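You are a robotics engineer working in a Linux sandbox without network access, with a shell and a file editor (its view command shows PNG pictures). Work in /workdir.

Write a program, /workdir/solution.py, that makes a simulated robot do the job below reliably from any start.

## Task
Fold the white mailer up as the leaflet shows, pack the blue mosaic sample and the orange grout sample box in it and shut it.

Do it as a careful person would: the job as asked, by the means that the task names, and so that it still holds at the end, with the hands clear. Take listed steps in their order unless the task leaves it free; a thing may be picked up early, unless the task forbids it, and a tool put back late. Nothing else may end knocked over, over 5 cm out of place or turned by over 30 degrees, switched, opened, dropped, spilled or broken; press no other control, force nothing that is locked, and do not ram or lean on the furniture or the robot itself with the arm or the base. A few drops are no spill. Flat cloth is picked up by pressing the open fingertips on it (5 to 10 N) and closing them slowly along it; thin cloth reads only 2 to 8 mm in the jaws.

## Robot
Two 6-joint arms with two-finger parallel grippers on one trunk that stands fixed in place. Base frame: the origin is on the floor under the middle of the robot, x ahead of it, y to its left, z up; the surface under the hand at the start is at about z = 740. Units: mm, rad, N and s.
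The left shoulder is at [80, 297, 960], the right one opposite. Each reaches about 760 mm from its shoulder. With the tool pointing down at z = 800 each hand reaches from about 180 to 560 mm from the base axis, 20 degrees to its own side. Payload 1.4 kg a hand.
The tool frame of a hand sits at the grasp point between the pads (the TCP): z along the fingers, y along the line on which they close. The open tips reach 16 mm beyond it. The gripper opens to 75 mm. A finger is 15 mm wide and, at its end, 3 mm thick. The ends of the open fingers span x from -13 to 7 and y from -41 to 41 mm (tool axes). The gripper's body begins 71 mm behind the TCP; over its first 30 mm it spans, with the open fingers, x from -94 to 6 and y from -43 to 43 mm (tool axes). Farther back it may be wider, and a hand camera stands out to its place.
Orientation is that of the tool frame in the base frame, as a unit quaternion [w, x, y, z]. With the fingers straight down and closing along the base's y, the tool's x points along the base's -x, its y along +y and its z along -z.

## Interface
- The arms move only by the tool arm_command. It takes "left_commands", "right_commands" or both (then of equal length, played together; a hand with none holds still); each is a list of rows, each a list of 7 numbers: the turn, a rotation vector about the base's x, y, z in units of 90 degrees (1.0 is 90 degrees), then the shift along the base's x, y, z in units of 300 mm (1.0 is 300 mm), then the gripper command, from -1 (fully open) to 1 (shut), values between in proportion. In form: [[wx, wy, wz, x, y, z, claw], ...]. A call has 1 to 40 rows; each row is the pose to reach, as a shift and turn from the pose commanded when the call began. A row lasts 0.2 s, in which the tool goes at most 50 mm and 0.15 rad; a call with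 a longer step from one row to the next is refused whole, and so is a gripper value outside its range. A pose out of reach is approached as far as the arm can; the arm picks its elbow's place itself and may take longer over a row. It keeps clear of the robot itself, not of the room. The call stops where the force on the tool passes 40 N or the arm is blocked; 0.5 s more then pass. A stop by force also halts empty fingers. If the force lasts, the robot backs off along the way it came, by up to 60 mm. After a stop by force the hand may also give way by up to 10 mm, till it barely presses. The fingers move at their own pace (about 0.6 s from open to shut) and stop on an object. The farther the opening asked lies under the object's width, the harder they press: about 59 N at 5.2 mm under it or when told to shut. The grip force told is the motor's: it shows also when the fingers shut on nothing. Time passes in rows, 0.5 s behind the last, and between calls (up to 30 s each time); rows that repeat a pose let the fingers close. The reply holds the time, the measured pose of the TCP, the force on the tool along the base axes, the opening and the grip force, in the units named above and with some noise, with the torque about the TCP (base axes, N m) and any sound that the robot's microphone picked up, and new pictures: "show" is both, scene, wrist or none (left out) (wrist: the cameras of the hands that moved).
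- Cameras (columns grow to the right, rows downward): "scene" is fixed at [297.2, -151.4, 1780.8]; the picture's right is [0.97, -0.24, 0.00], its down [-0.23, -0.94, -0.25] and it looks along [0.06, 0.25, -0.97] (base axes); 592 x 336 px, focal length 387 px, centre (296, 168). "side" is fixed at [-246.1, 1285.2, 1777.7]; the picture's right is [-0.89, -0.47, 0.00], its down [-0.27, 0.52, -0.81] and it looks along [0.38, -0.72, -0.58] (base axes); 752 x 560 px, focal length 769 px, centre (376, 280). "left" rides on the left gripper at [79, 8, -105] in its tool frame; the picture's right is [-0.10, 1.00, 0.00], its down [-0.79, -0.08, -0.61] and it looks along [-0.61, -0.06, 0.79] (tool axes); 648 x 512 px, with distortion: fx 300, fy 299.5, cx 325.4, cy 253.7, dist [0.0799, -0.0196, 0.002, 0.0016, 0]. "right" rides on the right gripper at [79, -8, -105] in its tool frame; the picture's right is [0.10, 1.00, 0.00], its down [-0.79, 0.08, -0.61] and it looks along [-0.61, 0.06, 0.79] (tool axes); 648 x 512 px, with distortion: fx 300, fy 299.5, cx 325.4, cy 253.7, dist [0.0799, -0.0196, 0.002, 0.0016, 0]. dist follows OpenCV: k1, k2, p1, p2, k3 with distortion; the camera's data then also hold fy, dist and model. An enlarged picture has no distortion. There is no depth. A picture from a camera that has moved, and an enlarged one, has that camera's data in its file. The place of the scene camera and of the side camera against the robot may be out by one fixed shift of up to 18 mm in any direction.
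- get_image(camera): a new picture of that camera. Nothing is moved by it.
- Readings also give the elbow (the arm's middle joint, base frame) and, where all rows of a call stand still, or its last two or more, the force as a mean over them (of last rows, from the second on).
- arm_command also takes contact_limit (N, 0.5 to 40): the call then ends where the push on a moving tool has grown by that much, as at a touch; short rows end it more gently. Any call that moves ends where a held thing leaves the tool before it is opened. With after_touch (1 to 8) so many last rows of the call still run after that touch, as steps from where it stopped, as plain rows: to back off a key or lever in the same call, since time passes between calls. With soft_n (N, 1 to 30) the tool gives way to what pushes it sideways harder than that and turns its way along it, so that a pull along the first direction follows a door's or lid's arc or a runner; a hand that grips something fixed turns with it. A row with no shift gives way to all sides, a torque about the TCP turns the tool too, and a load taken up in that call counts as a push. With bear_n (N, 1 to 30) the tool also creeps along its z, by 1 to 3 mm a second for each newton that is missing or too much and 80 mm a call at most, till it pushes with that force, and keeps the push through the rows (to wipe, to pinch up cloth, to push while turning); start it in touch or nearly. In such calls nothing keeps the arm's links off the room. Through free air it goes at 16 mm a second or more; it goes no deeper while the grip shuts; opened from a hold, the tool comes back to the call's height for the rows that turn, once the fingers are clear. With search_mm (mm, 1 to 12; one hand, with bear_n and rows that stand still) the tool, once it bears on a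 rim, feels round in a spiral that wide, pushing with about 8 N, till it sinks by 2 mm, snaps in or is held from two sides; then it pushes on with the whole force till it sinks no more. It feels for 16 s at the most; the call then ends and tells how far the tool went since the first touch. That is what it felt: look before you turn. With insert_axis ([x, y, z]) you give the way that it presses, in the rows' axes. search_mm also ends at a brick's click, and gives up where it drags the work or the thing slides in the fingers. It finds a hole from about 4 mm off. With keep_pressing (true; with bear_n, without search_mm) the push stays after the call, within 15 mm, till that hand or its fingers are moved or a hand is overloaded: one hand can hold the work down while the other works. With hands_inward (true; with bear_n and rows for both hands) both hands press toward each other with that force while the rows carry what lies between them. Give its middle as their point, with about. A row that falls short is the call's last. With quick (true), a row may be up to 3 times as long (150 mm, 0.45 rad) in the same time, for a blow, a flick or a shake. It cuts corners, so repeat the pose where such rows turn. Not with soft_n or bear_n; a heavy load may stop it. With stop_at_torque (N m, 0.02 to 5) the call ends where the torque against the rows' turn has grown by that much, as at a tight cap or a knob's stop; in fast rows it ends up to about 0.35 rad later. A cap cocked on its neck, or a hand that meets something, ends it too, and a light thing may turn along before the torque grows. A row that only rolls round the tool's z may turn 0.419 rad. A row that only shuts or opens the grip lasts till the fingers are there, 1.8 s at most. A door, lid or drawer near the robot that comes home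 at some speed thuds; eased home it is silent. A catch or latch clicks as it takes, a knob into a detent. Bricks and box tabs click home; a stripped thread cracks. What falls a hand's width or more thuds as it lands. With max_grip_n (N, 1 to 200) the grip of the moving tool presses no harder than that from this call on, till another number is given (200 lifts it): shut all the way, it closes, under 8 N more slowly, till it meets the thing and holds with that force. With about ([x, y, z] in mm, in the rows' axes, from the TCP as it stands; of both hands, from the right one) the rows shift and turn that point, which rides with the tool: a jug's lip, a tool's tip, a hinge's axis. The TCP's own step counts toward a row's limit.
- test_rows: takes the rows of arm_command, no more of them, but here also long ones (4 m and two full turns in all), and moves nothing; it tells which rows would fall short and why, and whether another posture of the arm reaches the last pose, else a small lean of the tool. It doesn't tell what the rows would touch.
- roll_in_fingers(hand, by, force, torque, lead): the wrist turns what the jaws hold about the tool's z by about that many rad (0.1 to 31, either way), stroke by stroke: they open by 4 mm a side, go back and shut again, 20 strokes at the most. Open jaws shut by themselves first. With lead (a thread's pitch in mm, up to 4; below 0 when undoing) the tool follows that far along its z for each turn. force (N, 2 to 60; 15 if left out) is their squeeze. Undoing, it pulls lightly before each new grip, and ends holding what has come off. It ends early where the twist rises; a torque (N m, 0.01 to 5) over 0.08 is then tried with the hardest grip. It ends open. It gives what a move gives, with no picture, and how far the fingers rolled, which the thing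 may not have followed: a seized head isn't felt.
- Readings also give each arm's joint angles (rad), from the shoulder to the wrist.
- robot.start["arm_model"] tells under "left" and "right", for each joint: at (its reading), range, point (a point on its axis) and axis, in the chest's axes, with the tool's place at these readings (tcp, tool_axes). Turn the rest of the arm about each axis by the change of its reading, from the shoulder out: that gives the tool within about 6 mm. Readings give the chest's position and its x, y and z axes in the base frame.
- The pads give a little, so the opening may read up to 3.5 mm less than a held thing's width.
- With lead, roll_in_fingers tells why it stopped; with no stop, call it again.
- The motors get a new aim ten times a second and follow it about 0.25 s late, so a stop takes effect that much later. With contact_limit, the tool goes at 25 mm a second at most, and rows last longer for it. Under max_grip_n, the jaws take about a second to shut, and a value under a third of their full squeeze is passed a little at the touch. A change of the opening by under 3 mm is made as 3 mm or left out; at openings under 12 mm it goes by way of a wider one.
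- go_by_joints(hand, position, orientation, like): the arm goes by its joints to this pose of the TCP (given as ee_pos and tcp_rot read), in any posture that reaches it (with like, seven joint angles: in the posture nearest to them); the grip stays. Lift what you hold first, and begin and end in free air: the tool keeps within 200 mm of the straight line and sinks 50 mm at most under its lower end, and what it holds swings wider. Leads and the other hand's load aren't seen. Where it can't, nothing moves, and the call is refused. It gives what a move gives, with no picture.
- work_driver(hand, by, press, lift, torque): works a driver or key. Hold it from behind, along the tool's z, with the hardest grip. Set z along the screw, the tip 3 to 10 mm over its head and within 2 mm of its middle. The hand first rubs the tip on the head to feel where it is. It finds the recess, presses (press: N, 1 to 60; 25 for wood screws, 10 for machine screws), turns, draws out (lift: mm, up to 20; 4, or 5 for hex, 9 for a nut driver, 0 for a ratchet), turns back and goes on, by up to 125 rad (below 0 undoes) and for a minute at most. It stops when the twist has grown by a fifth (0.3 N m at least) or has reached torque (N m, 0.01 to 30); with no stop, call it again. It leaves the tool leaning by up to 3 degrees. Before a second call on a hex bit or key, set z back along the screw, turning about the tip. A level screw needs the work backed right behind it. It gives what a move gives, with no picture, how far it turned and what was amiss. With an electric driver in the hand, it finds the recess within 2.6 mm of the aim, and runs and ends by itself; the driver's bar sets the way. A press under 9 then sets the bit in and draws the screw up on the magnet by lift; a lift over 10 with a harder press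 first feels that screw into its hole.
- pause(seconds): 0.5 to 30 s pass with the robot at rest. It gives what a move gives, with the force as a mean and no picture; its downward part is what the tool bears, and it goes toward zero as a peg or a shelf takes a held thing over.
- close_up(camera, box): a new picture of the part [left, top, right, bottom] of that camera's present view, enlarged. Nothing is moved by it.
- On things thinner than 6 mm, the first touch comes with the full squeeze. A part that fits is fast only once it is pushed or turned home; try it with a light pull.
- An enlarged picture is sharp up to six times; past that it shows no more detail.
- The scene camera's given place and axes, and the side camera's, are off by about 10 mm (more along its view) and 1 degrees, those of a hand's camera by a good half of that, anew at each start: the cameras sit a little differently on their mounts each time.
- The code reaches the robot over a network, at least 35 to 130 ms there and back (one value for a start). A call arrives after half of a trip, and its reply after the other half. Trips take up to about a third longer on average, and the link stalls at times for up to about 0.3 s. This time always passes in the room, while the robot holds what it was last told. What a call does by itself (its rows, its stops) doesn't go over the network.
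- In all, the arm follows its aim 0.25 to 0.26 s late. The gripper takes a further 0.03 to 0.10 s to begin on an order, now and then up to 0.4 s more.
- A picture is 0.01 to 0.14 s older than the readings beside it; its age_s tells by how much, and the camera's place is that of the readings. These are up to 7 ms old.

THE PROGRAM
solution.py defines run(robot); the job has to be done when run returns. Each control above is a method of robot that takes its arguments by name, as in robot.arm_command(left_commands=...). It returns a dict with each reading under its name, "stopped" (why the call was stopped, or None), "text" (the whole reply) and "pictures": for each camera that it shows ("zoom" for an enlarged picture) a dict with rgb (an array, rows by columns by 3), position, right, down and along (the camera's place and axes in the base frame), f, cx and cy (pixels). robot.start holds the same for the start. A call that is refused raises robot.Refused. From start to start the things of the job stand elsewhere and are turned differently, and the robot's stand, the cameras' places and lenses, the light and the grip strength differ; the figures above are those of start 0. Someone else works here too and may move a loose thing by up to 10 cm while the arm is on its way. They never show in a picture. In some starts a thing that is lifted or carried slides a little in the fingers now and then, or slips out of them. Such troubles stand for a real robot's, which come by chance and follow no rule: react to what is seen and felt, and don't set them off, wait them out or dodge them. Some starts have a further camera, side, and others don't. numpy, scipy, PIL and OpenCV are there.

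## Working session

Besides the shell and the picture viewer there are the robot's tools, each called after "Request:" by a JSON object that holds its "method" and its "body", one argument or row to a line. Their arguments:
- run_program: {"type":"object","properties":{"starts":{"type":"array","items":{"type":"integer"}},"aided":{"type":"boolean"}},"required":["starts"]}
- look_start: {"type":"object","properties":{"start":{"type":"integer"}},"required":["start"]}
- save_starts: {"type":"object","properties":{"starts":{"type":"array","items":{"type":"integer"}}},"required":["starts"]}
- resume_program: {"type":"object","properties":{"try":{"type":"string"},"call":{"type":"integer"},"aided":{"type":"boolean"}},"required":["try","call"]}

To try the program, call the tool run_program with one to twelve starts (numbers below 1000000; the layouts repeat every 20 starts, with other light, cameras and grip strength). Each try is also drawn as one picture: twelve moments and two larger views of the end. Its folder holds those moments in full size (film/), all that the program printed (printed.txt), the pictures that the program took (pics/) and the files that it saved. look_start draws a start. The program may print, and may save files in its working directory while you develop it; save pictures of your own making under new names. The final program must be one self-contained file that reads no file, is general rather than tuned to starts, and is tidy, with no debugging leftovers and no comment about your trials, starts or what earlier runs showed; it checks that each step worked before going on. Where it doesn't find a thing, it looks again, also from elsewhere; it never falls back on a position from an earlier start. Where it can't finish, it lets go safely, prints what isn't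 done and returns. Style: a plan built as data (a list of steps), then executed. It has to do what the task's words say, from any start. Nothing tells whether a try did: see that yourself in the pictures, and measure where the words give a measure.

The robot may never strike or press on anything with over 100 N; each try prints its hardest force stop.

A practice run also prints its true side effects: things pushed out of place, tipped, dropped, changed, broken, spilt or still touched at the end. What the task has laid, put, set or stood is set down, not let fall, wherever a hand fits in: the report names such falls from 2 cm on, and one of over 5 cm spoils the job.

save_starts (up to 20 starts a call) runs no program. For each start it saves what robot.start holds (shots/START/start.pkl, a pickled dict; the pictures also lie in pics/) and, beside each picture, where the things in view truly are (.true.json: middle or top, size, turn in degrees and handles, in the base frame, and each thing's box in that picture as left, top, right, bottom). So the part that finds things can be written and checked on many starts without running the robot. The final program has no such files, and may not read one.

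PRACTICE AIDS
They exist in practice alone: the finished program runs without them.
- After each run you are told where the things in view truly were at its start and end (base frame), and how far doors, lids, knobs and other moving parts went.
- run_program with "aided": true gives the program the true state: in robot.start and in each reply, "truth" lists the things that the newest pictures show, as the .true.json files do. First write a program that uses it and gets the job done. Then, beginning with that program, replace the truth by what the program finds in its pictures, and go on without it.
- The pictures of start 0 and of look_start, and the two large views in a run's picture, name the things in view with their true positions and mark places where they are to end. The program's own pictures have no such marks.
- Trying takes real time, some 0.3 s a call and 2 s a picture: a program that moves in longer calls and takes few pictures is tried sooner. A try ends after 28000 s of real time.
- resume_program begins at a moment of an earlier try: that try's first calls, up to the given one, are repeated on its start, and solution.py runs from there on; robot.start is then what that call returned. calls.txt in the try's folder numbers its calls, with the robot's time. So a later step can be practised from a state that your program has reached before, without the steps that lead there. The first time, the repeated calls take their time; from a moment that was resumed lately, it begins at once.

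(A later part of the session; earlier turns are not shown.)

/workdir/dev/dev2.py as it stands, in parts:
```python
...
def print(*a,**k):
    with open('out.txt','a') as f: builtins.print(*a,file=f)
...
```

```bash
cd /workdir/dev; cat x1.py pl.py o.sh oc.sh last.sh; ls ../runs | tail -5; ls ../runs/074*
```

```text
def exp(g):
    g.verbose=True; pin_wall(g,'left'); tip_lid(g); g.save('o'); shut_lid(g); release(g,'left'); g.look(); g.wait(10); g.look(); g.save('q')
# offline planning on the current code: exec(open('pl.py').read())
exec(''.join(open('/workdir/dev/'+f).read() for f in('core.py','vis.py','rig.py','calib.py','box.py','see.py','job.py','folds.py','close.py','draw.py')))
import pickle
np.set_printoptions(precision=1,suppress=True,linewidth=200)
class _F: start=pickle.load(open('/workdir/shots/3/start.pkl','rb'))
g=Bench(_F); g.leaflet=640
def bal(side,tip,R,jaws):
    q=g.hands[side].posture(tip,R); return g.balls(side,q,jaws) if slack(q)>=0 else None
def worst(side,poses,touch=(),other=None,floor=-1e9):
    w=(1e9,'')
    for p in poses:
        w=min(w,g.margin(side,*p,touch,other))
        if w[0]<floor: break
    return round(float(w[0]),1),w[1]
def pic(m,arms,az=150,el=28,text='',**k):
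    return draw(m,{s:(g.hands[s].posture(t,R),j) for s,(t,R,j) in arms.items()},az,el,text=text,**k)
sh=lambda n:n.replace('left ','l ').replace('right ','r ')[:10]
def best(side,opts,poses,touch,other=None):
    b=(-999,'',None)
    for o in opts:
        r=worst(side,poses(*o),touch,other,b[0])
        if r[0]>b[0]: b=(*r,o)
    return b
E4=lambda e,sides=('left','right'):{a+' '+b+' ear':e for a in sides for b in('front','back')}
#!/bin/bash
cd /workdir; cat $(dev/last.sh)/out.txt | sed 's/off (array(.*]), / /' | cut -c1-${1:-190}
#!/bin/bash
/workdir/dev/o.sh 200 | sed 's/[LR]I=[0-9.]*//g; s/[LR]O=[0-9.]*//g; s/[LR]T=[0-9.]*//g; s/[LR][BF]E=[0-9.]*//g; s/  */ /g; s/t=0//' | grep -v "sample"
#!/bin/bash
ls -d /workdir/runs/* | sort | tail -1
070_start3
071_start3
072_start3
073_start3
074_start3
calls.txt
film
film.png
look_653.pkl
look_693.pkl
look_700.pkl
look_705.pkl
out.txt
pics
printed.txt
solution.py
state_o.pkl
state_p.pkl
state_q.pkl
```

```bash
cd /workdir/runs; grep -h "TEXT" 05[4-9]*/out.txt 06*/out.txt 07*/out.txt | cut -c1-260 | grep -v click | head -30; python3 - <<'E'
import pickle
d=pickle.load(open('074_start3/look_653.pkl','rb'))
for k,v in d['shots'].items(): print(k,{a:(b.shape if a=='rgb' else b) for a,b in v.items()})
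s=pickle.load(open('../shots/19/start.pkl','rb')); print(s.keys()); print({a:(b.shape if a=='rgb' else b) for a,b in s['pictures']['scene'].items()})
print([ (t['name'],list(t.keys())) for t in d['T'].values()][:4])
E
```

```text
TEXT 249 ['stopped in row 1 (left hand): the held thing left the tool; the commanded pose is now the measured one'] stopped in row 1 (left hand): the held thing left the tool; the commanded pose is now the measured one [0.6, 1.1, 0.2] [0.0, 0.8, 0.9]
TEXT 252 ['stopped in row 1 (left hand): the held thing left the tool; the commanded pose is now the measured one'] stopped in row 1 (left hand): the held thing left the tool; the commanded pose is now the measured one [-0.5, 0.3, 0.9] [-0.1, -0.2, 0.1]
TEXT 372 ['stopped in row 4 (left hand): the held thing left the tool; the commanded pose is now the measured one'] stopped in row 4 (left hand): the held thing left the tool; the commanded pose is now the measured one [-0.6, 2.2, 1.4] [0.3, -0.6, 1.2]
TEXT 383 ['stopped in row 2 (left hand): the held thing left the tool; the commanded pose is now the measured one'] stopped in row 2 (left hand): the held thing left the tool; the commanded pose is now the measured one [0.8, 0.0, -0.2] [-0.4, -0.9, 0.1]
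TEXT 364 ['stopped in row 3 (right hand): the force on the tool passed its limit at 40 N (the readings are from after the stop); the commanded pose is now the measured one'] stopped in row 3 (right hand): the force on the tool passed its limit at 40 N (the rea
TEXT 89 ["right hand out of reach, approached as far as the arm can: row 2 (row 2: the arm would meet the robot's body; short by 7.0 mm and 0.035 rad)"] None [0.0, 0.0, -0.9] [-1.0, -2.1, 15.2]
TEXT 87 ["right hand out of reach, approached as far as the arm can: row 3 (row 3: the arm would meet the robot's body; short by 13.0 mm and 0.052 rad)"] None [-0.3, 0.7, -1.4] [-1.6, -0.7, 13.4]
TEXT 497 ['stopped in row 8 (right hand): the force on the tool passed its limit at 252 N (the readings are from after the stop); the commanded pose is now the measured one'] stopped in row 8 (right hand): the force on the tool passed its limit at 252 N (the r
TEXT 515 ['the left forearm leant on something, up to 14 N'] None [1.3, -0.1, 8.8] [-2.3, -1.7, 7.6]
TEXT 663 ['stopped in row 3 (right hand): the arm was blocked; the commanded pose is now the measured one'] stopped in row 3 (right hand): the arm was blocked; the commanded pose is now the measured one [-1.0, 0.5, 2.8] [0.4, -1.4, 3.6]
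TEXT 666 ['stopped in row 3 (right hand): the held thing left the tool; the commanded pose is now the measured one'] stopped in row 3 (right hand): the held thing left the tool; the commanded pose is now the measured one [-0.3, -0.1, 1.6] [-0.7, -0.9, 0.9]
scene {'position': array([ 182.6, -213. , 1764.2]), 'right': array([ 0.7988, -0.6016,  0.    ]), 'down': array([-0.5477, -0.7273, -0.4136]), 'along': array([ 0.2488,  0.3304, -0.9105]), 'f': 803.9, 'cx': 308.5, 'cy': 138.3, 'age_s': 0.052, 'rgb': (336, 592, 3)}
side {'position': array([ 106. ,  580.3, 1436.8]), 'right': array([-0.7128, -0.7014,  0.    ]), 'down': array([-0.4949,  0.503 , -0.7085]), 'along': array([ 0.497 , -0.505 , -0.7057]), 'f': 1081.4, 'cx': 222.7, 'cy': 205.2, 'age_s': 0.106, 'rgb': (560, 752, 3)}
left {'position': array([286.1, 221.9, 922. ]), 'right': array([-0.4705,  0.7721, -0.4274]), 'down': array([0.6673, 0.6281, 0.4002]), 'along': array([ 0.5774, -0.0969, -0.8107]), 'f': 300.0, 'cx': 325.4, 'cy': 253.7, 'fy': 299.5, 'dist': array([ 0.0799, -0.0196,  0.002 ,  0.0016,  0.    ]), 'model': 'radial', 'age_s': 0.022, 'rgb': (512, 648, 3)}
right {'position': array([439.5, -43.8, 978.8]), 'right': array([-0.9733, -0.2133, -0.0841]), 'down': array([-0.1013,  0.0706,  0.9923]), 'along': array([-0.2057,  0.9745, -0.0902]), 'f': 300.0, 'cx': 325.4, 'cy': 253.7, 'fy': 299.5, 'dist': array([ 0.0799, -0.0196,  0.002 ,  0.0016,  0.    ]), 'model': 'radial', 'age_s': 0.029, 'rgb': (512, 648, 3)}
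dict_keys(['stopped', 'text', 't', 'left_ee_pos', 'left_tcp_rot', 'left_ft_force', 'left_torque', 'left_finger_gap', 'left_grip_force', 'left_joint angles', 'left_elbow', 'right_ee_pos', 'right_tcp_rot', 'right_ft_force', 'right_torque', 'right_finger_gap', 'right_grip_force', 'right_joint angles', 'right_elbow', 'chest position', 'chest axes', 'pictures', 'arm_model'])
{'position': array([ -16.5, 1287.4, 1905.4]), 'right': array([-0.9382, -0.3461,  0.    ]), 'down': array([-0.2228,  0.604 , -0.7652]), 'along': array([ 0.2648, -0.7179, -0.6438]), 'f': 461.6, 'cx': 296.0, 'cy': 168.0, 'age_s': 0.063, 'rgb': (336, 592, 3)}
[('white mailer', ['name', 'centre', 'size', 'yaw', 'tilt', 'foot_top_z']), ('blue mosaic sample', ['name', 'centre', 'size', 'yaw', 'tilt', 'foot_top_z']), ('orange grout sample box', ['name', 'centre', 'size', 'yaw', 'tilt', 'foot_top_z']), ('white mailer left wall top', ['name', 'centre', 'moves', 'axis', 'pivot', 'now', 'shut_open'])]
```

```bash
cd /workdir/runs; for r in 054 055 056 058 064 066 073 074; do echo $r; grep -h " look " ${r}_start3/out.txt | sed 's/off (array(.*]), / /; s/t=0//; s/np.float64//g; s/  */ /g' | cut -c1-175; done | head -48; cat ../dev/ev.py | head -30
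```

```text
054
44 look box [397.5 151.4 0.2] 742.0, 0) LBE=17.3
62 look box [437.5 275.4 -13.9] 742.0, 0) B=58.3 LBE=17.8
77 look box [432.5 276.4 -12.9] 741.0, 0) B=54.5 LBE=17.6 L=4.0
108 look box [428.5 278.4 -10. ] 741.0, 0) B=87.0 RBE=-18.1
055
132 look box [428.5 279.4 -10.2] 741.0, 0) B=86.9 LBE=-17.8 LFE=17.2
147 look box [404.5 236.4 11.7] 742.0, 1) B=84.5 F=44.0 LBE=-17.8 LFE=17.9
178 look box [397.5 222.4 -1.1] 741.0, 0) F=87.7 LBE=83.7 LFE=14.1 RBE=-18.1
197 look box [397.5 221.4 -1.1] 741.0, 0) F=87.7 LBE=83.7 LFE=85.2 RBE=-18.1
056
179 look box [397.5 222.4 -1.1] 742.0, 0) F=87.7 LBE=88.8 LFE=14.0 RBE=-18.1
199 look box [397.5 221.4 -1.2] 741.0, 0) F=87.7 LBE=88.8 LFE=90.3 RBE=-18.1
210 look box [397.5 221.4 -1.2] 741.0, 0) B=89.1 F=87.7 LBE=88.8 LFE=90.3
058
265 look box [397.5 253.4 -1.9] 741.0, 0) B=85.7 F=83.3 LBE=89.9 LFE=89.9 LI=110.9 LO=90.3 LT=69.1
285 look box [397.5 253.4 -1.8] 741.0, 0) F=83.3 LBE=89.9 LFE=89.9 LI=110.8 LO=90.3 LT=69.2 RBE=95.1
305 look box [397.5 253.4 -1.8] 741.0, 0) F=83.3 LBE=89.9 LFE=89.9 LI=110.8 LO=90.3 LT=69.2 RBE=95.1 RFE=87.9
312 look box [399.5 231.4 16.8] 742.0, 0) B=85.6 F=83.3 LBE=89.8 LFE=89.8 LI=111.5 LO=90.3 LT=68.5 RBE=95.0 RFE=87.8
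064
357 look box [403.5 230.4 17.2] 742.0, 0) B=85.6 F=83.4 LBE=89.9 LFE=89.9 LI=111.7 LO=90.3 LT=68.3 RBE=89.6 RFE=89.6 RI=111.3 RO=90.0 RT=68.7
066
428 look box [405.7 230.6 17.2] 742.0, 0) F=89.2 LBE=89.6 LFE=89.6 LI=91.4 LO=89.6 LT=89.0 RBE=89.6 RFE=89.6 RI=98.6 RO=89.6 RT=80.7
440 look box [366.6 98.7 14.2] 741.0, 0) LT=88.0
468 look box [366.6 98.7 14.2] 741.0, 0) B=89.4 F=89.3 LFE=89.6 LI=91.4 LO=89.6 LT=88.0 RI=98.6 RO=89.6 RT=80.7
492 look box [366.6 98.7 14.2] 741.0, 0) B=89.4 F=89.4 LFE=89.6 LI=91.4 LO=89.6 LT=88.0 RI=98.6 RO=89.6 RT=80.7
504 look box [396.4 106.4 14.2] 741.0, 0) B=90.6 Fl=41.8 F=89.4 LT=88.0 RFE=89.6 RI=98.6 RO=89.6 RT=80.7
073
505 look box [400.1 214.5 10.2] 742.0, 0) B=89.4 F=89.4 LI=92.6 LO=89.8 LT=87.9 RFE=89.6 RI=98.6 RO=89.6 RT=80.7
520 look box [398.2 210.4 9.2] 741.0, 0) B=88.1 Fl=77.9 F=89.4 LFE=89.6 LI=92.5 LO=89.6 LT=87.9 L=-3.8 RI=98.6 RO=89.6 RT=80.7
527 look box [398.2 210.4 9.2] 741.0, 0) B=88.8 Fl=76.8 F=89.4 LFE=89.6 LI=92.5 LO=89.6 LT=87.9 RBE=89.6 RT=80.7
535 look box [374.5 99.9 5.2] 741.0, 0) B=89.1 Fl=76.8 F=89.5 LFE=89.6 LI=92.7 LO=89.6 LT=87.8 RBE=89.6 RI=98.6 RO=89.6 RT=80.7
575 look box [375.4 104.9 7.2] 742.0, 0) B=90.3 Fl=75.1 LFE=89.6 LI=92.9 LO=89.6 LT=86.4 LW=98.4 RBE=89.6 RI=98.6 RO=89.6 RT=80.7
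615 look box [375.4 103.9 7.2] 742.0, 0) B=90.2 Fl=75.2 LBE=89.6 LFE=89.6 LI=92.9 LO=89.6 LT=86.4 LW=98.3 RI=98.6 RO=89.6 RT=80.6 RW=93.6
622 look box [375.4 103.9 7.2] 741.0, 0) B=90.2 Fl=75.1 LFE=89.6 LI=92.9 LO=89.6 LT=86.4 LW=98.3 RBE=89.6 RI=98.6 RO=89.6 RT=80.6 RW=93.6
074
651 look box [375.4 103.9 7.2] 741.0, 0) B=91.1 Fl=75.1 F=89.5 LFE=90.0 LI=92.9 LO=90.4 LT=86.4 LW=98.3 L=24.2 RI=98.6 RO=89.6 RT=80.6 RW=93.5
691 look box [380.5 103. 8.2] 741.0, 0) B=91.2 Fl=88.7 F=89.2 LFE=89.6 LI=93.0 LO=89.6 LT=86.4 LW=98.2 L=90.9 RI=98.7 RT=80.6 RW=93.5
698 look box [380.5 103. 8.2] 741.0, 0) B=91.2 Fl=88.7 F=89.2 LFE=89.6 LI=93.0 LO=89.6 LT=86.4 LW=98.2 L=90.9 RI=98.7 RO=89.6 RT=80.6 RW=93.5
703 look box [380.5 103. 8.2] 741.0, 0) B=91.2 Fl=88.7 F=89.2 LFE=89.6 LI=93.0 LO=89.6 LT=86.4 LW=98.2 L=90.9 RI=98.7 RO=89.6 RT=80.6 RW=93.5
# offline evaluation of see.py on saved looks: ev.py [-d] files
exec(open('/workdir/dev/pl.py').read())
import sys,glob,json,time,re
def hands_of(d):
    H={}
    for h,v in d['hands'].items(): x=Hand.__new__(Hand); x.__dict__.update(v); H[h]=x
    return H
_cal={}
def camcal(n,bias):
    if n not in _cal:
        st=pickle.load(open(f'/workdir/shots/{n}/start.pkl','rb')); T=[t for f in glob.glob(f'/workdir/shots/{n}/pics/*.true.json') for t in json.load(open(f))['things'] if t['name']=='white mailer'][0]
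        m0=Mailer((*T['centre'][:2],T['yaw']+90)); m=Mailer(m0.place+bias); _cal[n]={}
        f=glob.glob(f'/workdir/runs/065_start{n}/look_022.pkl'); pics=pickle.load(open(f[0],'rb'))['shots'] if f else st['pictures']
        for k in('scene','side'):
            if k in pics:
                pic=pics[k]; B=rz(m0.place[2]); p0,C0=B.T@(pic['position']-m0.at(0,0,0)),B.T@axes_of(pic); p,C,I,cnt,sh=fit_blank(pic,p0,C0,(14,8,4,3,2))
                W=np.diag([1/12**2]*3+[1/3.5**2]*3); d=np.r_[p-p0,200*rotvec(C@C0.T)]; d=np.linalg.solve(I/4+W,I/4@d); p,C=p0+d[:3],rot(d[3:]/200)@C0
                _cal[n][k]=(m.at(*p)-pic['position'],rz(m.place[2])@C@axes_of(pic).T)
    return _cal[n]
def views_of(d,n,which):
    H=hands_of(d); V={}; cal=camcal(n,d['bias'])
    for k,pic in d['shots'].items():
        if k not in which or pic is None: continue
        balls=np.vstack([cover(s,h.q+h.drift(h.q,h.error),h.gap,2 if s==k else 7) for s,h in H.items()])
        if k in H:
            eye,C=H[k].camera(); balls=balls[np.linalg.norm(balls[:,:3]-eye,axis=1)>balls[:,3]+12]; V[k]=View(pic,eye,C,balls,1.3)
        else: V[k]=View(pic,pic['position']+cal[k][0],cal[k][1]@axes_of(pic),balls,1.5)
    return V
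def overlay(v,state,h=336):
    im=v.pic['rgb'].copy(); local,owner,n=v.rims(state)
```

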